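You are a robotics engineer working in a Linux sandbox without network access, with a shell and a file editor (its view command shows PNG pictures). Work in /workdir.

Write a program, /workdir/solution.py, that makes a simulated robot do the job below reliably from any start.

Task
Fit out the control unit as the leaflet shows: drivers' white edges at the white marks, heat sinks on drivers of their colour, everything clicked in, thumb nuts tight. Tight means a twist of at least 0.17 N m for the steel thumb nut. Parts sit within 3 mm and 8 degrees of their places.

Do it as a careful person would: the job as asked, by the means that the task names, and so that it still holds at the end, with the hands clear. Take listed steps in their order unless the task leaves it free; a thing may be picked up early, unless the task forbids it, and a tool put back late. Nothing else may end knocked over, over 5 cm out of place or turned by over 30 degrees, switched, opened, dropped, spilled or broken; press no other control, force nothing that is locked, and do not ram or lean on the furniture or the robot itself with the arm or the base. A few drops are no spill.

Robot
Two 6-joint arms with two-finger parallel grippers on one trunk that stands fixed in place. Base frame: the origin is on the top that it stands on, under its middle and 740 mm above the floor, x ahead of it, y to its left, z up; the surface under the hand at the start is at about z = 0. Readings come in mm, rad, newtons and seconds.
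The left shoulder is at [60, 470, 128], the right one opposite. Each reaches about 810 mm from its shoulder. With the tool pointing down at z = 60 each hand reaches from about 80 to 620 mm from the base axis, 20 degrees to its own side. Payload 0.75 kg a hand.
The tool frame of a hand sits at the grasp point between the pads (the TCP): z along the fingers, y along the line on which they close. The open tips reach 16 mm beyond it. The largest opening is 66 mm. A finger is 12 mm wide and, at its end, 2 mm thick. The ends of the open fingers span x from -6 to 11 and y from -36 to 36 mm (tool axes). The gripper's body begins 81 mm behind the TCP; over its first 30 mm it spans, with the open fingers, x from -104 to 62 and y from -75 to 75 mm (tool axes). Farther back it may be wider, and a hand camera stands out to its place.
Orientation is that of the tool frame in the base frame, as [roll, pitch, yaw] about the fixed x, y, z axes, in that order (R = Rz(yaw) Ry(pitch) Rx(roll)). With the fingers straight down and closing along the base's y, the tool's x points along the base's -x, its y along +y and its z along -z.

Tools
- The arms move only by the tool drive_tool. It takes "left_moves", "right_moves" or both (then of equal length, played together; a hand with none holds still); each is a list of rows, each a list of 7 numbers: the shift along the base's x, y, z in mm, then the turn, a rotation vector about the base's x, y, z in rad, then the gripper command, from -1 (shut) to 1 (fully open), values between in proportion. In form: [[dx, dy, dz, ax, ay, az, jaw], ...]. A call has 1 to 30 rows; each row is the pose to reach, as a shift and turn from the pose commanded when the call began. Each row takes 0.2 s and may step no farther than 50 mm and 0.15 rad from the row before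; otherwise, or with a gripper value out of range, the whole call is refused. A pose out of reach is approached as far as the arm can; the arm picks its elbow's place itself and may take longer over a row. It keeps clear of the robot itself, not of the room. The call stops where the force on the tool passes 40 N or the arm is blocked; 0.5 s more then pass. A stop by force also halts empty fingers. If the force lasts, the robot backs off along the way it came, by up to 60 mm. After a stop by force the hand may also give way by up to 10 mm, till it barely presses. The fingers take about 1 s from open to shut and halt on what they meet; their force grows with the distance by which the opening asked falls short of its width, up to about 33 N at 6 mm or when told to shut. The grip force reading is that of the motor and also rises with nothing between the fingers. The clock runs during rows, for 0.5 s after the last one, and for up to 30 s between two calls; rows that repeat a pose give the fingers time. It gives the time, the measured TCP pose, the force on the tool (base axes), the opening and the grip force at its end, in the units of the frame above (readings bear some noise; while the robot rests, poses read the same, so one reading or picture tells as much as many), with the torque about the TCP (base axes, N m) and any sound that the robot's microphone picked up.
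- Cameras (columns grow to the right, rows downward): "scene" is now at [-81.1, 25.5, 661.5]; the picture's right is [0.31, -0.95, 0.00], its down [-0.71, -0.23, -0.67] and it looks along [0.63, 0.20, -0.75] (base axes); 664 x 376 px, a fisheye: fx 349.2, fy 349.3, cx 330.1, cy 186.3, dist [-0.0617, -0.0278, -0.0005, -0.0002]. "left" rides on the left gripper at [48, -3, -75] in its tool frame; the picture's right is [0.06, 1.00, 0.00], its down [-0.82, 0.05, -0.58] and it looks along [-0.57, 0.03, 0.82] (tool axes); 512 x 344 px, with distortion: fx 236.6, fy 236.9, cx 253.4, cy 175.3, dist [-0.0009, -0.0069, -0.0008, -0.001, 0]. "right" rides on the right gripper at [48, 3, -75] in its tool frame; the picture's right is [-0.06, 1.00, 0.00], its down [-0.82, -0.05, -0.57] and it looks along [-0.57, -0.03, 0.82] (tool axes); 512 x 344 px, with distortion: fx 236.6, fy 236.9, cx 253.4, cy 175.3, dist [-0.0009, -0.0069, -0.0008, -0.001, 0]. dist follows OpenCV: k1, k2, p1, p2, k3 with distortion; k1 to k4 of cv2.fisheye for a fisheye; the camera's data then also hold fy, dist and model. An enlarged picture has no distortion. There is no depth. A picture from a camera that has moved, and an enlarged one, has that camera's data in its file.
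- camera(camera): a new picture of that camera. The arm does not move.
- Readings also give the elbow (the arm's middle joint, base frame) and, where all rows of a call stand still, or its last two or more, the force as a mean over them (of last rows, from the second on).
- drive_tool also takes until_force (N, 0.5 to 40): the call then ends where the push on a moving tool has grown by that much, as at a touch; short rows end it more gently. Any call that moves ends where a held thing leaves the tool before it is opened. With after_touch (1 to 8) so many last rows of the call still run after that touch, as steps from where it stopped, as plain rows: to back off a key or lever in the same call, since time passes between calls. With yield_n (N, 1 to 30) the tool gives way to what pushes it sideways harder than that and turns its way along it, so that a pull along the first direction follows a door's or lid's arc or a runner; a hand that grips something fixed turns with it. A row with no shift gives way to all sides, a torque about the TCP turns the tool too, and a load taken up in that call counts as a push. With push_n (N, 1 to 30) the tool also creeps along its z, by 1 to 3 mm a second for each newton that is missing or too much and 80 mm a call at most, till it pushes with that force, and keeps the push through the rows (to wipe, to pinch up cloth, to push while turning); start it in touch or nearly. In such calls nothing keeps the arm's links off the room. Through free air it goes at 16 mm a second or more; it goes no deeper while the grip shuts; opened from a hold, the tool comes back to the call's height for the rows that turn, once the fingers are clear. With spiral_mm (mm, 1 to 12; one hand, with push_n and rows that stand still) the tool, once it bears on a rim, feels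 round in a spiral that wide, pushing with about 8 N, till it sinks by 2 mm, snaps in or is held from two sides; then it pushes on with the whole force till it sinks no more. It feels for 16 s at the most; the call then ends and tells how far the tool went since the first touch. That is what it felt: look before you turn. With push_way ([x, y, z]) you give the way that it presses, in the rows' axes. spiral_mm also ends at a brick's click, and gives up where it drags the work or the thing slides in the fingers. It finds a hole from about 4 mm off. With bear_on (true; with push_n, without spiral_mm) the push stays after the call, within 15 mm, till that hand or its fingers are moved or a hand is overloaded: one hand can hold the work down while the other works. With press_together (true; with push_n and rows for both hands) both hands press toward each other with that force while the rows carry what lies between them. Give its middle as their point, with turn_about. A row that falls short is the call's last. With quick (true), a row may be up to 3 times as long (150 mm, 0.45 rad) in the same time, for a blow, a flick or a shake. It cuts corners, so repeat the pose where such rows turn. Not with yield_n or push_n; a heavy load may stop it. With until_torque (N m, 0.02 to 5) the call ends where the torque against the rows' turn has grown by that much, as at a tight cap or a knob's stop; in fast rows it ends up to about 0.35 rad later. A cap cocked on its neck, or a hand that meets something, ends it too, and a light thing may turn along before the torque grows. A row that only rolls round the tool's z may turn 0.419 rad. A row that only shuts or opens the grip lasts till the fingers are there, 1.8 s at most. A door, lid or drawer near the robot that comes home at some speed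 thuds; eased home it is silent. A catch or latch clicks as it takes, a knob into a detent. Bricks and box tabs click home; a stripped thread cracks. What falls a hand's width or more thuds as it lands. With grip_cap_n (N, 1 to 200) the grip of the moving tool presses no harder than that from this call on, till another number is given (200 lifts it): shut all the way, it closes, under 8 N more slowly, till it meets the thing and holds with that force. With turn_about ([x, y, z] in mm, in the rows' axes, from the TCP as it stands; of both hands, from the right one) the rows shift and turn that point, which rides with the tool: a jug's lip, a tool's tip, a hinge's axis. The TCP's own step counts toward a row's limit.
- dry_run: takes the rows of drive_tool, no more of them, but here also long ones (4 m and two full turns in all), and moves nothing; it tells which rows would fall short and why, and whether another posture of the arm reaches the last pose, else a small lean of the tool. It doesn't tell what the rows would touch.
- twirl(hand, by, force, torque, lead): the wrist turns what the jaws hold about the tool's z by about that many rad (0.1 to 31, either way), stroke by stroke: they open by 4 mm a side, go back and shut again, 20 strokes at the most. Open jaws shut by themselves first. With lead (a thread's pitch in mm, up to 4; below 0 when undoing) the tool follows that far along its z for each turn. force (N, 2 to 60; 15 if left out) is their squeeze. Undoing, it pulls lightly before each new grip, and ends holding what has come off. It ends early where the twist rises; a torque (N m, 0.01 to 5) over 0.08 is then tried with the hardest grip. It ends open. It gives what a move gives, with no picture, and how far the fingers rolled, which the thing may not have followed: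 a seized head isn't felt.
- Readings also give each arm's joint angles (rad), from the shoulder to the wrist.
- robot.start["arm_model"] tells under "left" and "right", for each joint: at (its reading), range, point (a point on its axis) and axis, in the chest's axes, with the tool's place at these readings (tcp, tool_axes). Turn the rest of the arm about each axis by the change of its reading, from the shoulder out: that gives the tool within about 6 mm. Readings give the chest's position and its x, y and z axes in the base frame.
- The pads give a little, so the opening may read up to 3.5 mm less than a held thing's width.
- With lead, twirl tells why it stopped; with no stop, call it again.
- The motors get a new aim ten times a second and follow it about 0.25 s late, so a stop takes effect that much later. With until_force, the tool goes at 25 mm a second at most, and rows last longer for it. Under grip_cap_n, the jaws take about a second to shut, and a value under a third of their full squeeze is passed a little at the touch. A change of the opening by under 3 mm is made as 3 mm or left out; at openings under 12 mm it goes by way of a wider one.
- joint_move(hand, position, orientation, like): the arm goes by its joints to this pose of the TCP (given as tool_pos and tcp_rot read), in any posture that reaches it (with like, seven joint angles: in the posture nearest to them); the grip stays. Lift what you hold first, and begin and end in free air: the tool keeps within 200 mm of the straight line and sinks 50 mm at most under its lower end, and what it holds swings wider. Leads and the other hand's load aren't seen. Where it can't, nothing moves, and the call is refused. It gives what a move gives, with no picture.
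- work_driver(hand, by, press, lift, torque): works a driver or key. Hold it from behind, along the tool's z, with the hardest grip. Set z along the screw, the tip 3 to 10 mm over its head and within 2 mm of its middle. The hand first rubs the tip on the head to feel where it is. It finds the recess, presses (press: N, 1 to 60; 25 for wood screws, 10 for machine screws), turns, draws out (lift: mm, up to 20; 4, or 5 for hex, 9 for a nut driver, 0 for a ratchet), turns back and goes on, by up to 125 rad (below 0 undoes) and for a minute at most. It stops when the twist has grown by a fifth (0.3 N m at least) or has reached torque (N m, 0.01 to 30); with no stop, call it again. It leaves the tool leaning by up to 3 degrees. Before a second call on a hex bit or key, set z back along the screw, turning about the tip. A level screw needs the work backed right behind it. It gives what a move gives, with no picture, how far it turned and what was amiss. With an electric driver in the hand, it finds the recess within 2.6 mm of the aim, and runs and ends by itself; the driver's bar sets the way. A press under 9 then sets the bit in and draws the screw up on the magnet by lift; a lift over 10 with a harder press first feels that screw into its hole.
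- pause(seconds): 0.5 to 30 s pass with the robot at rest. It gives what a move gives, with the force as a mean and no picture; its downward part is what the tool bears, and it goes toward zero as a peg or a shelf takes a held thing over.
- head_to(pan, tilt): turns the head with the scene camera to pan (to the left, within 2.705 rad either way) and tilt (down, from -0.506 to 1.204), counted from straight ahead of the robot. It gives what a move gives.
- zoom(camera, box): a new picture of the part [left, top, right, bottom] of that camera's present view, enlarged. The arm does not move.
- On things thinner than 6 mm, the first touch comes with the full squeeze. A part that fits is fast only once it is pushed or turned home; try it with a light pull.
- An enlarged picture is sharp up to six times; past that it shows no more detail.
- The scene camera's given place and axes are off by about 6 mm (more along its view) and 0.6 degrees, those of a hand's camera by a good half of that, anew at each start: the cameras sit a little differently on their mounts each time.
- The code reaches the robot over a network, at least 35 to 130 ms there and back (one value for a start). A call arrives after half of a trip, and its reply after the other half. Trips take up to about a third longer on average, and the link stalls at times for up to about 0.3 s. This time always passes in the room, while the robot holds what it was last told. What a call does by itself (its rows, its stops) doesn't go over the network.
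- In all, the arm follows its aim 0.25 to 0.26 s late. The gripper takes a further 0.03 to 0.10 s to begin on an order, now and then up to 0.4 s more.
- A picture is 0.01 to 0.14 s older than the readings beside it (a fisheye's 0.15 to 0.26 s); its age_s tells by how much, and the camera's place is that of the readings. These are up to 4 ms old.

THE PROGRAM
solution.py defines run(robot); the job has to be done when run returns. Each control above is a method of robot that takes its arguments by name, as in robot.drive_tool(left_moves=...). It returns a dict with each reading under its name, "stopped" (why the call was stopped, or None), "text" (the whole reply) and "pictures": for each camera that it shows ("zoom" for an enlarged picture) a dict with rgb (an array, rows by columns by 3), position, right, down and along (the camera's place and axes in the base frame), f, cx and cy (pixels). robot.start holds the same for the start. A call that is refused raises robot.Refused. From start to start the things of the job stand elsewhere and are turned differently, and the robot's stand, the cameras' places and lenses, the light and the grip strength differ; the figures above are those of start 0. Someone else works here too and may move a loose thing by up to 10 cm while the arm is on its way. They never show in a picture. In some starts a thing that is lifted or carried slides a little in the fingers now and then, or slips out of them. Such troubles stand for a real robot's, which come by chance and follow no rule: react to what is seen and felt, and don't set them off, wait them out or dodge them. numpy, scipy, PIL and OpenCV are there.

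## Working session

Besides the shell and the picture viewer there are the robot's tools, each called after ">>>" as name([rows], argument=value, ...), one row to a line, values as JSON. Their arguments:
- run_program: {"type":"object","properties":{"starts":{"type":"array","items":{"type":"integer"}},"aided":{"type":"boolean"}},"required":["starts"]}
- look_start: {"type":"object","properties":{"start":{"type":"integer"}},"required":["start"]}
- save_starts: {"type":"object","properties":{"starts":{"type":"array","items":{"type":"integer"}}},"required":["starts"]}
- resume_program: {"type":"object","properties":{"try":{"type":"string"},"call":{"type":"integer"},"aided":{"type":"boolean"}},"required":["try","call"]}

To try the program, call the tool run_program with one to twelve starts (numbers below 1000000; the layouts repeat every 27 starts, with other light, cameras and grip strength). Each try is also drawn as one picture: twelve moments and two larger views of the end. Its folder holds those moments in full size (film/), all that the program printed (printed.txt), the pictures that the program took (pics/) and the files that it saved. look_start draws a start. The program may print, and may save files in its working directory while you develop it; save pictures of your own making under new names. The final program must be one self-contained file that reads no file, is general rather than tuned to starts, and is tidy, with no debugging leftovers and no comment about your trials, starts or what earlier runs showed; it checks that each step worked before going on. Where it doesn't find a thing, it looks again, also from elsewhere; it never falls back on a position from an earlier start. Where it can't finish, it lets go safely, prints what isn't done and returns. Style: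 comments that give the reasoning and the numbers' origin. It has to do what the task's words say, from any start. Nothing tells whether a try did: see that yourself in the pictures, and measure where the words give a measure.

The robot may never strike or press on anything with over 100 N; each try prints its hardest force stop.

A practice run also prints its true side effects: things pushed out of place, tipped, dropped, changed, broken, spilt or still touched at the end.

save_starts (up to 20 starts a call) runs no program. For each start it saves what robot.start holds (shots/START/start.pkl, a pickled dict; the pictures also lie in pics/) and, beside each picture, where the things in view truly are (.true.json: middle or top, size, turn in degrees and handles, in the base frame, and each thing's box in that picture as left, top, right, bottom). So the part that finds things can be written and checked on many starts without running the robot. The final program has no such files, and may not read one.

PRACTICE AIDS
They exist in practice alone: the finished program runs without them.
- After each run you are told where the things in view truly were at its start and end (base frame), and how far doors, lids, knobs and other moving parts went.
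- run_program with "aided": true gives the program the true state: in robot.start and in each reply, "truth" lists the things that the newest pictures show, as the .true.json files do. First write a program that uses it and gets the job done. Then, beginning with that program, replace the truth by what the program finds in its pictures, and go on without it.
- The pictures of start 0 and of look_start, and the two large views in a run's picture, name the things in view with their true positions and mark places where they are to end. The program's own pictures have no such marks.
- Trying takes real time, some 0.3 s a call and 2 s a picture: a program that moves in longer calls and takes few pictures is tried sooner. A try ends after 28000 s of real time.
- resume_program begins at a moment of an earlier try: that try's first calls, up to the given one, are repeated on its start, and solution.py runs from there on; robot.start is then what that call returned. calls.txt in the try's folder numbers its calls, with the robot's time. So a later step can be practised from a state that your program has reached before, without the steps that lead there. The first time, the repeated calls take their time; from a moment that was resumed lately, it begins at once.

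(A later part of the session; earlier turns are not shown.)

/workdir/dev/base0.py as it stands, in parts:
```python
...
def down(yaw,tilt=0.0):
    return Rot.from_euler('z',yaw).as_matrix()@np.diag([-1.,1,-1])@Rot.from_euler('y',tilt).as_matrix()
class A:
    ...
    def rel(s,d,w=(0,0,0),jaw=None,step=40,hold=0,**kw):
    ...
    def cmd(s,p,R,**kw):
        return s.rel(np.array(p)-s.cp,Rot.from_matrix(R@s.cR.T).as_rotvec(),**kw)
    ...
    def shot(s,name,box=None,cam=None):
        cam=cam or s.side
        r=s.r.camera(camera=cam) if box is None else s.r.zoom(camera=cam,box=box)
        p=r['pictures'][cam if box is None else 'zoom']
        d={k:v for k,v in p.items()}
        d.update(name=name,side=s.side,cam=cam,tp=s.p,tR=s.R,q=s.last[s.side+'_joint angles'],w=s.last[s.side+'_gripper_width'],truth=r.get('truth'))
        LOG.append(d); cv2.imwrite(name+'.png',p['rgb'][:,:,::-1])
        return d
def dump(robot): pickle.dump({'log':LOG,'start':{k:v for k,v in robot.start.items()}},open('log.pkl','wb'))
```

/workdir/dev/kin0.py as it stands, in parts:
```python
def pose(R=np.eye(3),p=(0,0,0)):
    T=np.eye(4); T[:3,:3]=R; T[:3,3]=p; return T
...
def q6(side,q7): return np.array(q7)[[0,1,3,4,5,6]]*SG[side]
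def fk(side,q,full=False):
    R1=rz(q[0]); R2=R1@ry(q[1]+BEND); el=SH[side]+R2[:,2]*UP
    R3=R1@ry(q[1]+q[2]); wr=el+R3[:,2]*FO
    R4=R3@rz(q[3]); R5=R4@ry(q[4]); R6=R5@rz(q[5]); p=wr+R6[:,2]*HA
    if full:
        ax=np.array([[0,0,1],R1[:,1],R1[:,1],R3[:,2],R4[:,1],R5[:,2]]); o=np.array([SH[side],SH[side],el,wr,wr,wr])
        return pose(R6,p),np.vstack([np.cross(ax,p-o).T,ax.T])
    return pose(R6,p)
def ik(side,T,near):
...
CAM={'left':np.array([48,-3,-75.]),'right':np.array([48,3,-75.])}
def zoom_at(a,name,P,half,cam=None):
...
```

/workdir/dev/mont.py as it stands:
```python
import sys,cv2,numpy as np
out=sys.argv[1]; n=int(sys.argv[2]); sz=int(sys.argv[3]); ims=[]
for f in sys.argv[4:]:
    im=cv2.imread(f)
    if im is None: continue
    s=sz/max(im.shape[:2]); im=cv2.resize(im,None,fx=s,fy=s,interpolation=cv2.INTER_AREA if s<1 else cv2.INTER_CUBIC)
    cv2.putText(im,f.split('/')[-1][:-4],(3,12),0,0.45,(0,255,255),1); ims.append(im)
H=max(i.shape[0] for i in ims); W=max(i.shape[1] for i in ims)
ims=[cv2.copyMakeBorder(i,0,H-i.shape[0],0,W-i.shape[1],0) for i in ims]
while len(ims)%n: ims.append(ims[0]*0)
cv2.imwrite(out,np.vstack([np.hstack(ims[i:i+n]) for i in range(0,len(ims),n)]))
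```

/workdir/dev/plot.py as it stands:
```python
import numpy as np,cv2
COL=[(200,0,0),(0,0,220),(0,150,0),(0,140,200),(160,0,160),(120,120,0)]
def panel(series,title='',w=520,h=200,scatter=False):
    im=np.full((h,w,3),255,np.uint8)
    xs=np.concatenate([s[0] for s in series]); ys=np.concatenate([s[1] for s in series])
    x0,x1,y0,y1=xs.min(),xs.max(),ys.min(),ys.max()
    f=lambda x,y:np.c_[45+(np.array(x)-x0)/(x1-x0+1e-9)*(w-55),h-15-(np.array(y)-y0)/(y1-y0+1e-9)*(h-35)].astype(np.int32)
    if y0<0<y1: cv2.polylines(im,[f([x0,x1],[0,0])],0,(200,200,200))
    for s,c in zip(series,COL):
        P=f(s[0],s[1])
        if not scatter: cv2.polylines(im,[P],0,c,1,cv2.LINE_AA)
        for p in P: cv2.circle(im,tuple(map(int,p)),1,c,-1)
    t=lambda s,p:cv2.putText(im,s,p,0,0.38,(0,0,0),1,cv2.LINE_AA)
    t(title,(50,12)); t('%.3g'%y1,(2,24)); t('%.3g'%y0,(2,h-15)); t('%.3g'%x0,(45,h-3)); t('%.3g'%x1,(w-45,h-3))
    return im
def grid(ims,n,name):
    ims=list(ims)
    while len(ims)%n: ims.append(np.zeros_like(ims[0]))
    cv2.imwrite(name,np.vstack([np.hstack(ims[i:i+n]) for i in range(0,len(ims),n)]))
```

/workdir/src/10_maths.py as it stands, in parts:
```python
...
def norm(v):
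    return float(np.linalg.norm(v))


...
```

View /workdir/m.png

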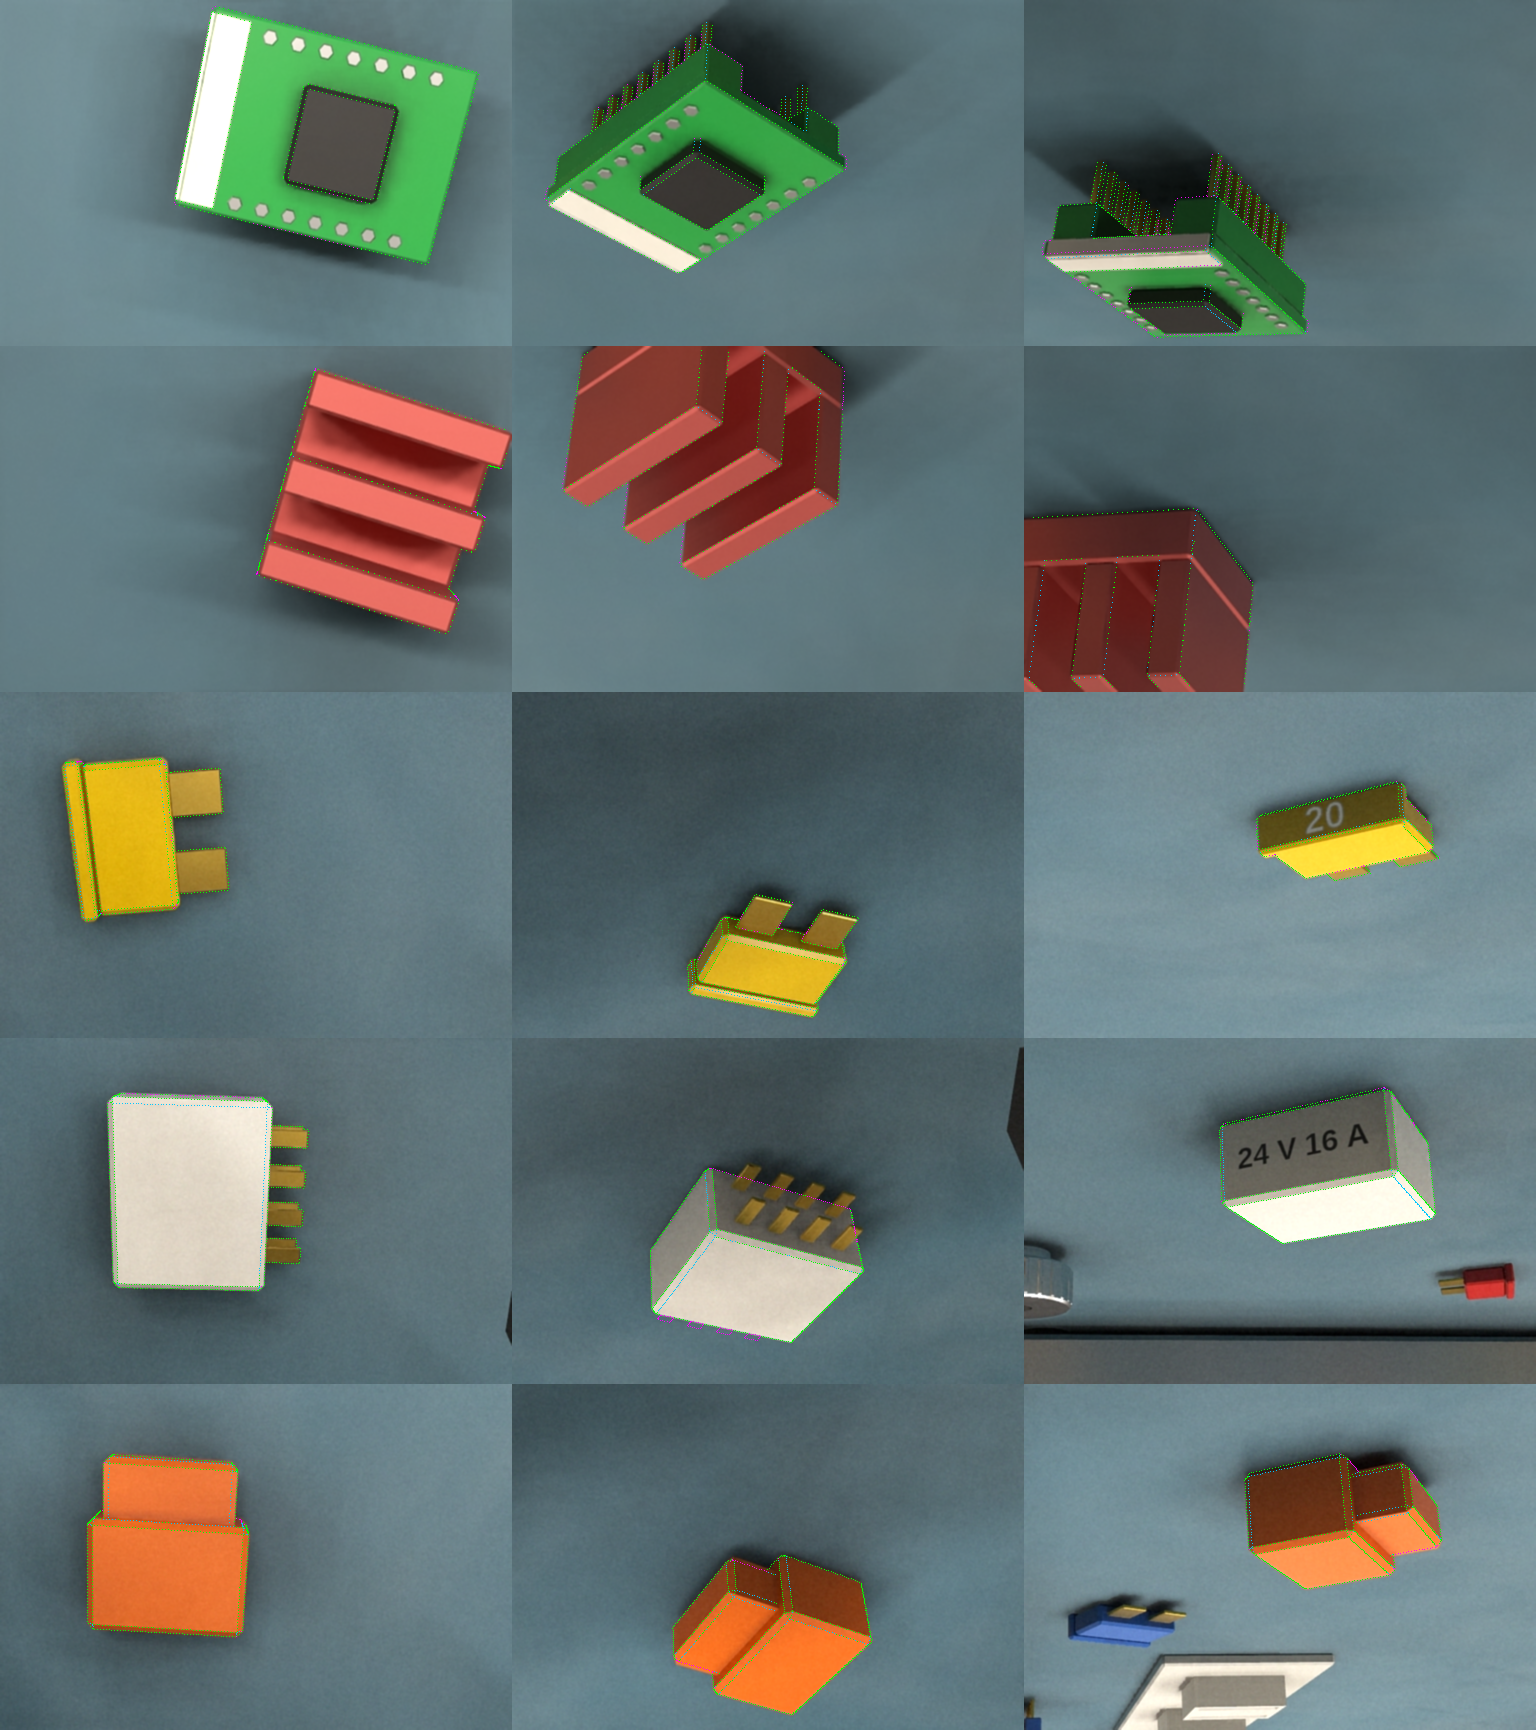

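```bash
cd /workdir; time python3 dev/geo_parts.py nut fan brg; cat dev/base0.py dev/kin0.py > solution.py; cat >> solution.py <<'E'
def run(robot):
    L=A(robot,'left'); Rr=A(robot,'right')
    for a,s in ((L,1),(Rr,-1)):
        p=a.p.copy(); a.cmd([p[0],p[1],300],down(0)); a.cmd([300,s*520,300],down(0))
    u=[t for t in robot.start['truth'] if t['name']=='control unit']
    robot.head_to(pan=0.1,tilt=0.8)
    L.shot('full',cam='scene')
    zoom_at(L,'leaf',(600,70,120),200,'scene')
    if u: zoom_at(L,'unit',u[0]['centre'],130,'scene')
    L.shot('tl',[70,120,340,376],'scene'); L.shot('tr',[330,120,600,376],'scene')
    dump(robot)
E
```

```text
nut rms 0.233 D=22.40(0.18) h=3.70(0.13) d=15.47(0.35) o=6.30(0.70)
fan rms 0.16 w=40.21(0.05) h=14.77(0.03) d=17.48(0.04) h2=14.85(0.03)
brg rms 0.169 w=25.58(0.08) h=7.29(0.12) b=-0.56(0.06) pw=49.76(0.05) ph=7.32(0.12) D=30.00(0.70) o=7.00(0.70) l0=11.83(0.06) l1=23.35(0.10) m0=20.59(0.06) m1=25.08(0.06) n0=22.16(0.07) n1=23.29(0.08) k0=12.71(0.11) k1=20.28(0.12) lh=12.24(0.06)
real	0m12.457s
user	0m14.770s
sys	0m0.123s
```

View /workdir/m.png

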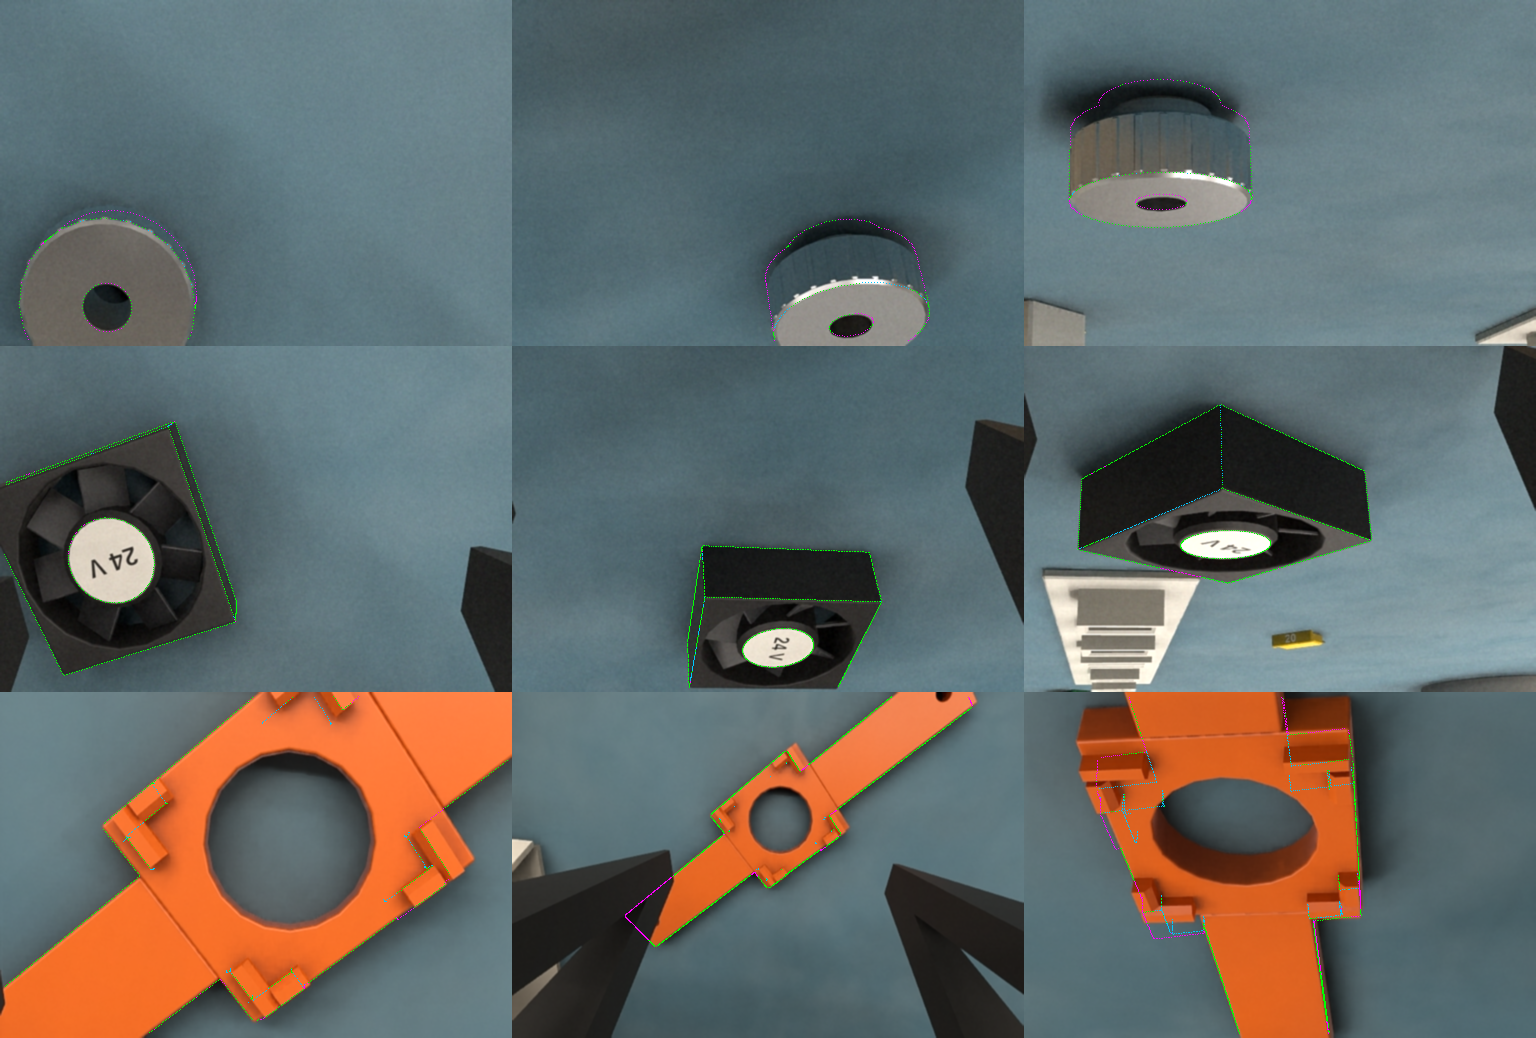

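>>> run_program(starts=[1,3,6,10,16,19], aided=true)

```text
start 1: the program ran to its end; ended at 9 s after 12 calls; force stops 0; side effects: none; picture: runs/006_start1/film.png
truly, at the start (base frame, mm): control unit middle [314.0, 46.0, 47.0], turned -174.0 degrees; fan bridge middle [384.0, 280.0, 7.0], turned -92.0 degrees; red motor driver middle [166.0, 261.0, 7.0], turned -22.0 degrees; green motor driver middle [180.0, 460.0, 7.0], turned 167.0 degrees; blue motor driver middle [147.0, 182.0, 7.0], turned -118.0 degrees; purple motor driver middle [97.0, 348.0, 7.0], turned 133.0 degrees; red heat sink middle [297.0, 353.0, 7.0], turned 80.0 degrees; green heat sink middle [240.0, 157.0, 7.0], turned -134.0 degrees; blue heat sink middle [221.0, 452.0, 7.0], turned 165.0 degrees; purple heat sink middle [308.0, 150.0, 7.0], turned -20.0 degrees; red blade fuse middle [366.0, -286.0, 3.0], turned 149.0 degrees; blue blade fuse middle [340.0, -93.0, 3.0], turned -143.0 degrees; yellow blade fuse middle [186.0, -63.0, 3.0], turned -167.0 degrees; relay middle [217.0, -302.0, 15.0], turned -95.0 degrees; green terminal block middle [127.0, -354.0, 6.0], turned -167.0 degrees; orange terminal block middle [152.0, -196.0, 6.0], turned 56.0 degrees
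truly, at the end (base frame, mm): control unit middle [314.0, 46.0, 47.0], turned -174.0 degrees; fan bridge middle [384.0, 280.0, 7.0], turned -92.0 degrees; red motor driver middle [166.0, 261.0, 7.0], turned -22.0 degrees; green motor driver middle [180.0, 460.0, 7.0], turned 167.0 degrees; blue motor driver middle [147.0, 182.0, 7.0], turned -118.0 degrees; purple motor driver middle [97.0, 348.0, 7.0], turned 133.0 degrees; red heat sink middle [297.0, 353.0, 7.0], turned 80.0 degrees; blue heat sink middle [221.0, 452.0, 7.0], turned 165.0 degrees; purple heat sink middle [308.0, 150.0, 7.0], turned -20.0 degrees; red blade fuse middle [366.0, -286.0, 3.0], turned 149.0 degrees; blue blade fuse middle [340.0, -93.0, 3.0], turned -143.0 degrees; yellow blade fuse middle [186.0, -63.0, 3.0], turned -167.0 degrees; relay middle [217.0, -302.0, 15.0], turned -95.0 degrees; green terminal block middle [127.0, -354.0, 6.0], turned -167.0 degrees; orange terminal block middle [152.0, -196.0, 6.0], turned 56.0 degrees; steel thumb nut middle [391.0, -172.0, 7.0], turned 92.0 degrees

start 3: the program ran to its end; ended at 8 s after 12 calls; force stops 0; side effects: none; picture: runs/006_start3/film.png
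truly, at the start (base frame, mm): control unit middle [419.0, 78.0, 47.0], turned 86.0 degrees; fan bridge middle [196.0, 92.0, 7.0], turned -61.0 degrees; red motor driver middle [197.0, 335.0, 8.0], turned 112.0 degrees; green motor driver middle [313.0, 525.0, 7.0], turned -36.0 degrees; blue motor driver middle [263.0, 308.0, 9.0], turned 164.0 degrees; purple motor driver middle [213.0, 394.0, 12.0], turned -74.0 degrees; red heat sink middle [410.0, 286.0, 7.0], turned 162.0 degrees; green heat sink middle [295.0, 205.0, 7.0], turned -88.0 degrees; blue heat sink middle [452.0, 341.0, 7.0], turned -117.0 degrees; purple heat sink middle [314.0, 269.0, 7.0], turned -92.0 degrees; red blade fuse middle [191.0, -113.0, 3.0], turned 172.0 degrees; blue blade fuse middle [189.0, -247.0, 3.0], turned 137.0 degrees; yellow blade fuse middle [399.0, -137.0, 3.0], turned 37.0 degrees; relay middle [345.0, -141.0, 7.0], turned 171.0 degrees; green terminal block middle [115.0, -80.0, 6.0], turned -128.0 degrees; orange terminal block middle [241.0, -154.0, 6.0], turned -179.0 degrees
truly, at the end (base frame, mm): control unit middle [419.0, 78.0, 47.0], turned 86.0 degrees; fan bridge middle [196.0, 92.0, 7.0], turned -61.0 degrees; red motor driver middle [197.0, 335.0, 8.0], turned 112.0 degrees; green motor driver middle [313.0, 525.0, 7.0], turned -36.0 degrees; blue motor driver middle [263.0, 308.0, 9.0], turned 164.0 degrees; purple motor driver middle [213.0, 394.0, 12.0], turned -74.0 degrees; red heat sink middle [410.0, 286.0, 7.0], turned 162.0 degrees; green heat sink middle [295.0, 205.0, 7.0], turned -88.0 degrees; blue heat sink middle [452.0, 341.0, 7.0], turned -117.0 degrees; purple heat sink middle [314.0, 269.0, 7.0], turned -92.0 degrees; red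 blade fuse middle [191.0, -113.0, 3.0], turned 172.0 degrees; blue blade fuse middle [189.0, -247.0, 3.0], turned 137.0 degrees; yellow blade fuse middle [399.0, -137.0, 3.0], turned 37.0 degrees; relay middle [345.0, -141.0, 7.0], turned 171.0 degrees; green terminal block middle [115.0, -80.0, 6.0], turned -128.0 degrees; orange terminal block middle [241.0, -154.0, 6.0], turned -179.0 degrees

start 6: the program ran to its end; ended at 6 s after 12 calls; force stops 0; side effects: none; picture: runs/006_start6/film.png
truly, at the start (base frame, mm): control unit middle [284.0, 132.0, 47.0], turned 47.0 degrees; fan bridge middle [489.0, 511.0, 7.0], turned 26.0 degrees; red motor driver middle [202.0, 360.0, 12.0], turned -84.0 degrees; green motor driver middle [195.0, 569.0, 7.0], turned -124.0 degrees; blue motor driver middle [200.0, 285.0, 8.0], turned 64.0 degrees; purple motor driver middle [197.0, 407.0, 12.0], turned -84.0 degrees; red heat sink middle [278.0, 459.0, 7.0], turned 171.0 degrees; green heat sink middle [291.0, 284.0, 7.0], turned 176.0 degrees; blue heat sink middle [339.0, 516.0, 7.0], turned -103.0 degrees; purple heat sink middle [360.0, 286.0, 7.0], turned -179.0 degrees; red blade fuse middle [426.0, -37.0, 3.0], turned 167.0 degrees; blue blade fuse middle [403.0, -185.0, 3.0], turned -4.0 degrees; yellow blade fuse middle [441.0, 121.0, 3.0], turned -68.0 degrees; relay middle [422.0, -97.0, 7.0], turned 121.0 degrees; green terminal block middle [80.0, -222.0, 6.0], turned 28.0 degrees; orange terminal block middle [334.0, -163.0, 6.0], turned 7.0 degrees
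truly, at the end (base frame, mm): control unit middle [284.0, 132.0, 47.0], turned 47.0 degrees; fan bridge middle [489.0, 511.0, 7.0], turned 26.0 degrees; red motor driver middle [202.0, 360.0, 12.0], turned -84.0 degrees; green motor driver middle [195.0, 569.0, 7.0], turned -124.0 degrees; blue motor driver middle [200.0, 285.0, 8.0], turned 64.0 degrees; purple motor driver middle [197.0, 407.0, 12.0], turned -84.0 degrees; red heat sink middle [278.0, 459.0, 7.0], turned 171.0 degrees; green heat sink middle [291.0, 284.0, 7.0], turned 176.0 degrees; blue heat sink middle [339.0, 516.0, 7.0], turned -103.0 degrees; purple heat sink middle [360.0, 286.0, 7.0], turned -179.0 degrees; red blade fuse middle [426.0, -37.0, 3.0], turned 167.0 degrees; blue blade fuse middle [403.0, -185.0, 3.0], turned -4.0 degrees; yellow blade fuse middle [441.0, 121.0, 3.0], turned -68.0 degrees; relay middle [422.0, -97.0, 7.0], turned 121.0 degrees; green terminal block middle [80.0, -222.0, 6.0], turned 28.0 degrees; orange terminal block middle [334.0, -163.0, 6.0], turned 7.0 degrees

start 10: the program ran to its end; ended at 10 s after 12 calls; force stops 0; side effects: none; picture: runs/006_start10/film.png
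truly, at the start (base frame, mm): control unit middle [312.0, 113.0, 47.0], turned -90.0 degrees; fan bridge middle [437.0, 356.0, 7.0], turned 93.0 degrees; red motor driver middle [126.0, 279.0, 7.0], turned -51.0 degrees; green motor driver middle [273.0, 493.0, 10.0], turned 108.0 degrees; blue motor driver middle [218.0, 275.0, 7.0], turned 72.0 degrees; purple motor driver middle [232.0, 448.0, 8.0], turned 27.0 degrees; red heat sink middle [378.0, 371.0, 7.0], turned -151.0 degrees; blue heat sink middle [365.0, 498.0, 7.0], turned -106.0 degrees; red blade fuse middle [376.0, -153.0, 3.0], turned 24.0 degrees; blue blade fuse middle [452.0, -41.0, 3.0], turned 103.0 degrees; yellow blade fuse middle [240.0, -233.0, 6.0], turned 29.0 degrees; relay middle [166.0, 14.0, 7.0], turned -33.0 degrees; green terminal block middle [242.0, -36.0, 6.0], turned -122.0 degrees; orange terminal block middle [317.0, -35.0, 6.0], turned -83.0 degrees; steel thumb nut middle [322.0, -162.0, 7.0], turned 16.0 degrees; steel thumb nut middle [469.0, -248.0, 7.0], turned -38.0 degrees
truly, at the end (base frame, mm): control unit middle [312.0, 113.0, 47.0], turned -90.0 degrees; fan bridge middle [437.0, 356.0, 7.0], turned 93.0 degrees; red motor driver middle [126.0, 279.0, 7.0], turned -51.0 degrees; green motor driver middle [273.0, 493.0, 10.0], turned 108.0 degrees; blue motor driver middle [218.0, 275.0, 7.0], turned 72.0 degrees; purple motor driver middle [232.0, 448.0, 8.0], turned 27.0 degrees; red heat sink middle [378.0, 371.0, 7.0], turned -151.0 degrees; green heat sink middle [193.0, 164.0, 7.0], turned 135.0 degrees; blue heat sink middle [365.0, 498.0, 7.0], turned -106.0 degrees; red blade fuse middle [376.0, -153.0, 3.0], turned 24.0 degrees; blue blade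 fuse middle [452.0, -41.0, 3.0], turned 103.0 degrees; yellow blade fuse middle [240.0, -233.0, 6.0], turned 29.0 degrees; relay middle [166.0, 14.0, 7.0], turned -33.0 degrees; green terminal block middle [242.0, -36.0, 6.0], turned -122.0 degrees; orange terminal block middle [317.0, -35.0, 6.0], turned -83.0 degrees; steel thumb nut middle [322.0, -162.0, 7.0], turned 16.0 degrees

start 16: the program ran to its end; ended at 9 s after 12 calls; force stops 0; side effects: none; picture: runs/006_start16/film.png
truly, at the start (base frame, mm): control unit middle [267.0, -8.0, 47.0], turned 144.0 degrees; fan bridge middle [596.0, 227.0, 7.0], turned 0.0 degrees; red motor driver middle [233.0, 251.0, 12.0], turned -60.0 degrees; green motor driver middle [172.0, 361.0, 8.0], turned 148.0 degrees; blue motor driver middle [196.0, 148.0, 7.0], turned 91.0 degrees; purple motor driver middle [209.0, 293.0, 12.0], turned -60.0 degrees; red heat sink middle [425.0, 326.0, 7.0], turned 34.0 degrees; green heat sink middle [333.0, 166.0, 7.0], turned 42.0 degrees; blue heat sink middle [409.0, 260.0, 7.0], turned -110.0 degrees; purple heat sink middle [445.0, 237.0, 7.0], turned -52.0 degrees; red blade fuse middle [405.0, -191.0, 3.0], turned 176.0 degrees; blue blade fuse middle [336.0, -389.0, 3.0], turned -61.0 degrees; yellow blade fuse middle [395.0, -230.0, 3.0], turned -37.0 degrees; relay middle [174.0, -334.0, 7.0], turned 122.0 degrees; green terminal block middle [206.0, -252.0, 6.0], turned -144.0 degrees; orange terminal block middle [178.0, -199.0, 6.0], turned 27.0 degrees
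truly, at the end (base frame, mm): control unit middle [267.0, -8.0, 47.0], turned 144.0 degrees; fan bridge middle [596.0, 227.0, 7.0], turned 0.0 degrees; red motor driver middle [233.0, 251.0, 12.0], turned -60.0 degrees; green motor driver middle [172.0, 361.0, 8.0], turned 148.0 degrees; blue motor driver middle [196.0, 148.0, 7.0], turned 91.0 degrees; purple motor driver middle [209.0, 293.0, 12.0], turned -60.0 degrees; red heat sink middle [425.0, 326.0, 7.0], turned 34.0 degrees; green heat sink middle [333.0, 166.0, 7.0], turned 42.0 degrees; blue heat sink middle [409.0, 260.0, 7.0], turned -110.0 degrees; purple heat sink middle [445.0, 237.0, 7.0], turned -52.0 degrees; red blade fuse middle [405.0, -191.0, 3.0], turned 176.0 degrees; blue blade fuse middle [336.0, -389.0, 3.0], turned -61.0 degrees; yellow blade fuse middle [395.0, -230.0, 3.0], turned -37.0 degrees; relay middle [174.0, -334.0, 7.0], turned 122.0 degrees; green terminal block middle [206.0, -252.0, 6.0], turned -144.0 degrees; orange terminal block middle [178.0, -199.0, 6.0], turned 27.0 degrees

start 19: the program ran to its end; ended at 9 s after 12 calls; force stops 0; side effects: none; picture: runs/006_start19/film.png
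truly, at the start (base frame, mm): control unit middle [353.0, -72.0, 47.0], turned 30.0 degrees; fan bridge middle [514.0, 235.0, 7.0], turned 43.0 degrees; red motor driver middle [267.0, 111.0, 11.0], turned -172.0 degrees; green motor driver middle [107.0, 225.0, 7.0], turned -138.0 degrees; blue motor driver middle [173.0, -32.0, 7.0], turned -163.0 degrees; purple motor driver middle [113.0, 133.0, 7.0], turned -178.0 degrees; red heat sink middle [214.0, 161.0, 7.0], turned -115.0 degrees; green heat sink middle [404.0, 66.0, 7.0], turned -53.0 degrees; blue heat sink middle [257.0, 315.0, 7.0], turned -1.0 degrees; purple heat sink middle [336.0, 69.0, 7.0], turned -47.0 degrees; yellow blade fuse middle [414.0, -486.0, 3.0], turned 20.0 degrees; relay middle [151.0, -188.0, 7.0], turned 94.0 degrees; green terminal block middle [347.0, -529.0, 6.0], turned -75.0 degrees; orange terminal block middle [346.0, -412.0, 6.0], turned 139.0 degrees; steel thumb nut middle [395.0, -355.0, 7.0], turned 166.0 degrees; steel thumb nut middle [403.0, -416.0, 7.0], turned -66.0 degrees
truly, at the end (base frame, mm): control unit middle [353.0, -72.0, 47.0], turned 30.0 degrees; fan bridge middle [514.0, 235.0, 7.0], turned 43.0 degrees; red motor driver middle [267.0, 111.0, 11.0], turned -172.0 degrees; green motor driver middle [107.0, 225.0, 7.0], turned -138.0 degrees; blue motor driver middle [173.0, -32.0, 7.0], turned -163.0 degrees; purple motor driver middle [113.0, 133.0, 7.0], turned -178.0 degrees; red heat sink middle [214.0, 161.0, 7.0], turned -115.0 degrees; green heat sink middle [404.0, 66.0, 7.0], turned -53.0 degrees; blue heat sink middle [257.0, 315.0, 7.0], turned -1.0 degrees; purple heat sink middle [336.0, 69.0, 7.0], turned -47.0 degrees; red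 blade fuse middle [160.0, -270.0, 3.0], turned -129.0 degrees; blue blade fuse middle [196.0, -433.0, 3.0], turned -85.0 degrees; yellow blade fuse middle [414.0, -486.0, 3.0], turned 20.0 degrees; relay middle [151.0, -188.0, 7.0], turned 94.0 degrees; green terminal block middle [347.0, -529.0, 6.0], turned -75.0 degrees; orange terminal block middle [346.0, -412.0, 6.0], turned 139.0 degrees
```

```bash
cd /workdir; python3 - <<'E'
import cv2,numpy as np
ims=[]
for s in (1,3,6,10,16,19):
    im=cv2.imread(f'runs/006_start{s}/leaf.png'); ims.append(im[60:560])
cv2.imwrite('m.png',np.vstack([np.hstack(ims[:3]),np.hstack(ims[3:])]))
E
python3 dev/mont.py m2.png 3 420 runs/006_start{1,3,6,10,16,19}/unit.png
```

```text
(no output)
```

View /workdir/m.png

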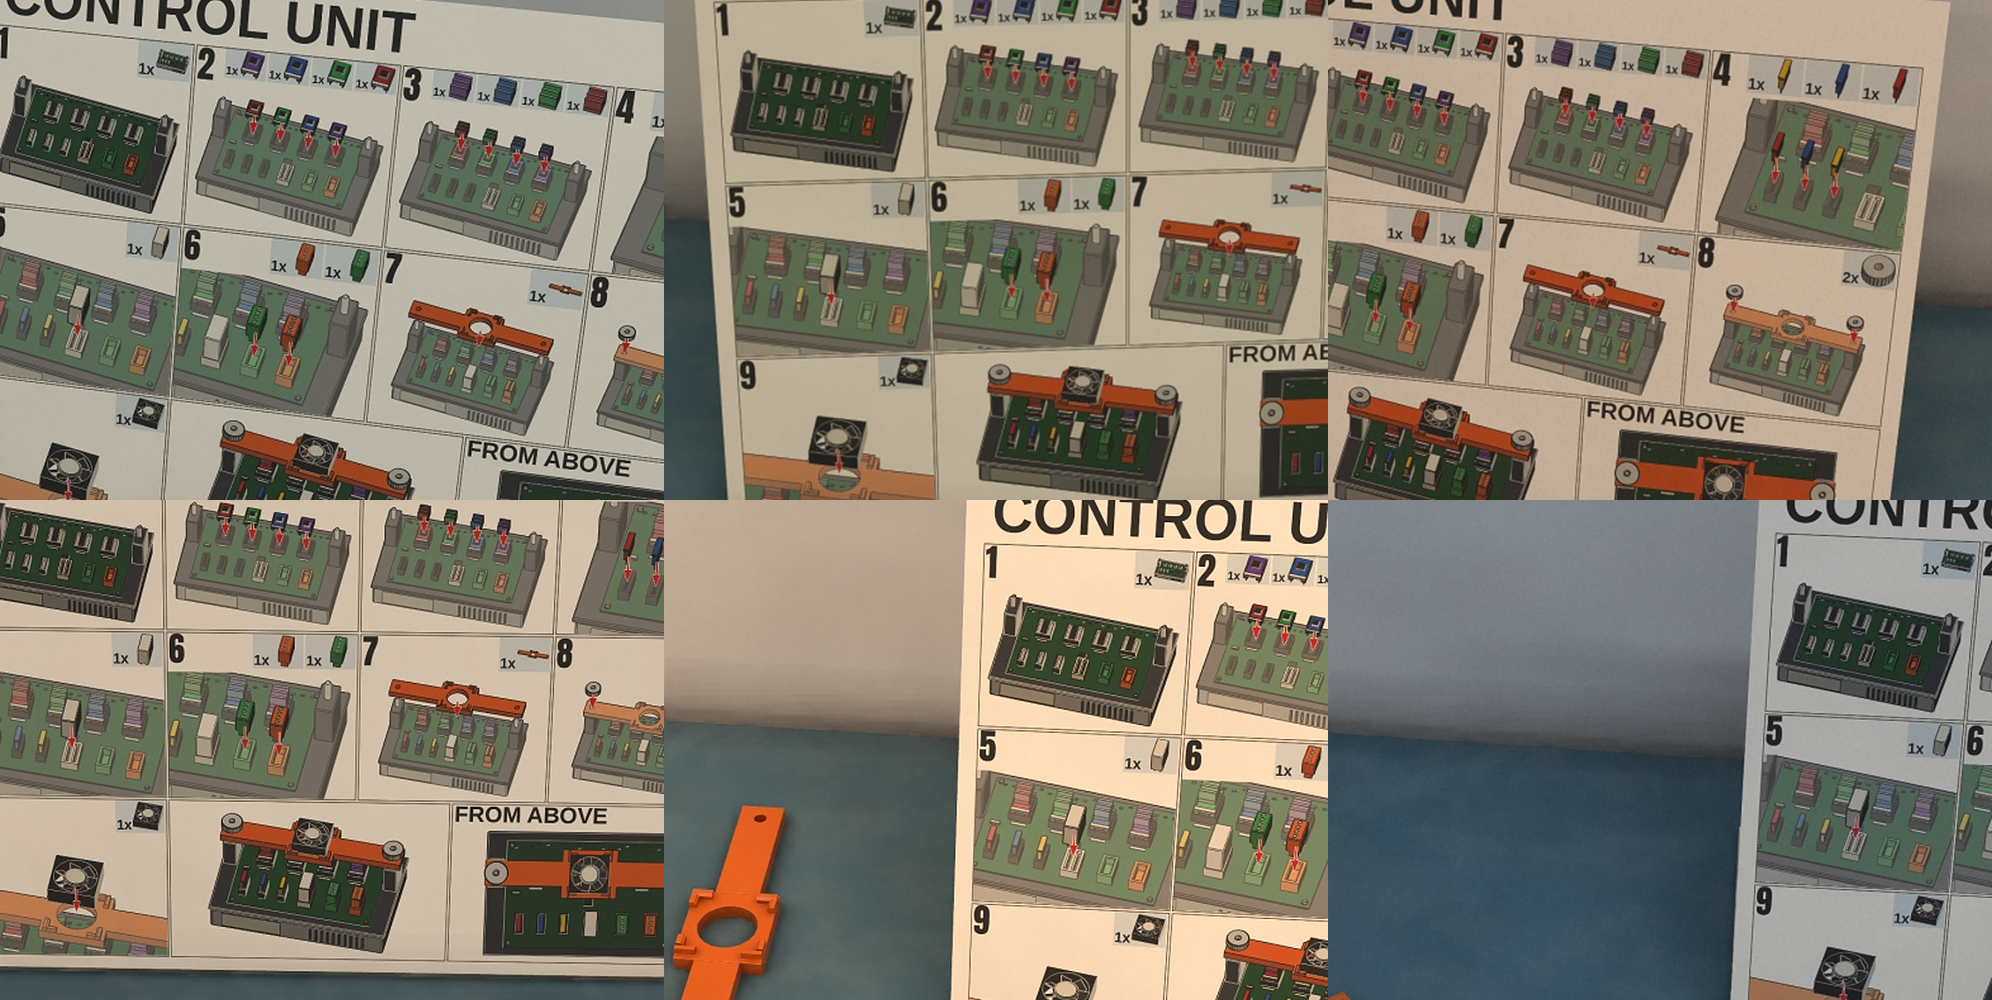

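View /workdir/m2.png

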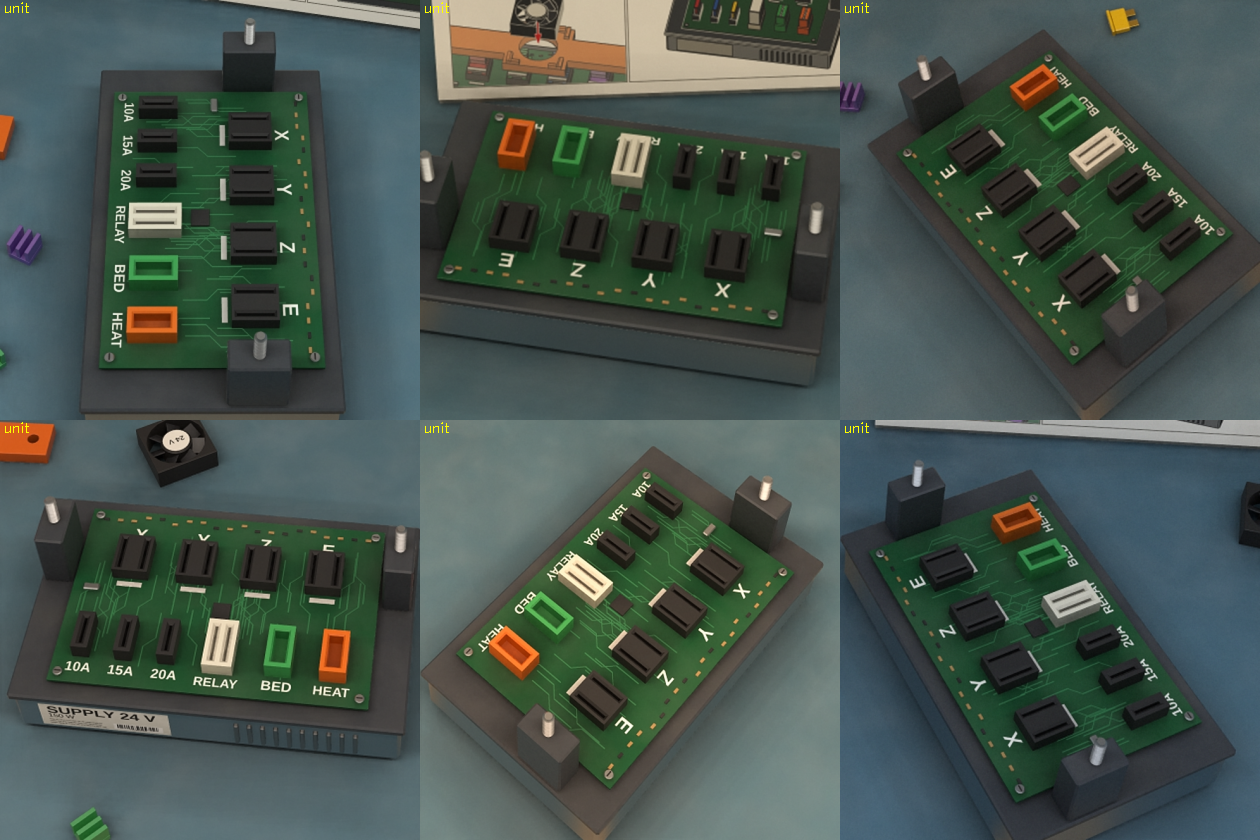

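```bash
cd /workdir
cat >> dev/kin0.py <<'E'
LIM=np.array([[-3.05,3.05],[-1.81,1.22],[.035,3.1],[-3.05,3.05],[-1.83,2.19],[-3.05,3.05]])
def qnow(a): return q6(a.side,a.last[a.side+'_joint angles'])
def jgo(a,q1,hold=1):
    q0=ik(a.side,pose(a.cR,a.cp),qnow(a))
    if abs(q0[5]-qnow(a)[5])>3: q0[5]=qnow(a)[5]
    n=1
    while True:
        Ts=[fk(a.side,q0+(q1-q0)*k/n) for k in range(n+1)]
        if all(np.linalg.norm(A[:3,3]-B[:3,3])<45 and np.linalg.norm(Rot.from_matrix(A[:3,:3]@B[:3,:3].T).as_rotvec())<.14 for A,B in zip(Ts,Ts[1:])): break
        n+=1
    Ts=Ts[1:]+[Ts[-1]]*hold
    for i in range(0,len(Ts),20):
        rows=[[*map(float,T[:3,3]-a.cp),*map(float,Rot.from_matrix(T[:3,:3]@a.cR.T).as_rotvec()),a.jaw] for T in Ts[i:i+20]]
        a.last=a.r.drive_tool(**{a.side+'_moves':rows}); T=Ts[i:i+20][-1]; a.cp,a.cR=T[:3,3].copy(),T[:3,:3].copy()
        if a.last['stopped']: print('STOP',a.last['stopped'])
E
cat dev/base0.py dev/kin0.py > solution.py; cat >> solution.py <<'E'
def run(robot):
    rng=np.random.default_rng(1)
    L=A(robot,'left'); Rr=A(robot,'right')
    u=[t for t in robot.start['truth'] if t['name']=='control unit'][0]; U=np.array(u['centre'])*[1,1,0]+[0,0,40]
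    def park(a):
        s=1 if a.side=='left' else -1
        jgo(a,ik(a.side,pose(down(0),(300,s*500,300)),np.array([0,0,1.5,0,1.5,0])))
    park(L); park(Rr)
    for a in (L,Rr):
        s=1 if a.side=='left' else -1; qs=[]
        while len(qs)<36:
            p=np.array([rng.uniform(80,430),s*rng.uniform(-30,420),rng.uniform(150,330)])
            R=Rot.from_rotvec([*rng.uniform(-.8,.8,2),0]).as_matrix()@down(rng.uniform(-np.pi,np.pi))
            q=ik(a.side,pose(R,p),np.array([0,0,1.5,0,1.5,0]))
            if q is None or q[4]<.4 or (q<LIM[:,0]+.15).any() or (q>LIM[:,1]-.15).any() or abs(q[3])>1.2 or q[2]<.6: continue
            d=R.T@(U-p)-CAM[a.side]; z=d@[-.57,0,.82]; v=d@[-.82,0,-.57]/z; uu=d[1]/z
            if z>150 and -.55<v<-.05 and abs(uu)<.5: qs.append(q)
        q=qnow(a)
        for k in range(36):
            i=int(np.argmin([np.abs(x-q).max() for x in qs])); q=qs.pop(i)
            jgo(a,q,2); zoom_at(a,f'c_{a.side}_{k}',U,130)
        park(a)
    # own view of the fingers
    for a in (L,Rr):
        s=1 if a.side=='left' else -1
        jgo(a,ik(a.side,pose(down(0),(200,s*620,150)),qnow(a)))
        for j in (1,.3,-.2,-.6,-1,-.6):
            a.rel((0,0,0),jaw=j,hold=6); a.shot(f'f_{a.side}_{j}_{a.last[a.side+"_gripper_width"]}',[130,70,386,242]); print(j,a.last[a.side+'_gripper_width'],a.last[a.side+'_gripper_force'])
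        a.shot(f'fw_{a.side}'); a.jaw=1; park(a)
    robot.head_to(pan=0.3,tilt=0.6)
    for k,(yaw,tilt) in enumerate(((0,.8),(1.57,0),(3.0,-.8),(-1.57,0),(0,0))):
        R=Rot.from_euler('y',.8).as_matrix()@down(yaw) if k<4 else down(0)
        q=ik('left',pose(R,(220,130,380)),np.array([0,0,1.5,0,1.5,0]))
        if q is None or (q<LIM[:,0]).any() or (q>LIM[:,1]).any(): print('no',k,q); continue
        jgo(L,q,3); zoom_at(L,f'g{k}',L.p-L.R[:,2]*70,140,'scene'); zoom_at(L,f'gz{k}',L.p-L.R[:,2]*25,65,'scene')
    dump(robot)
E
```

```text
(no output)
```

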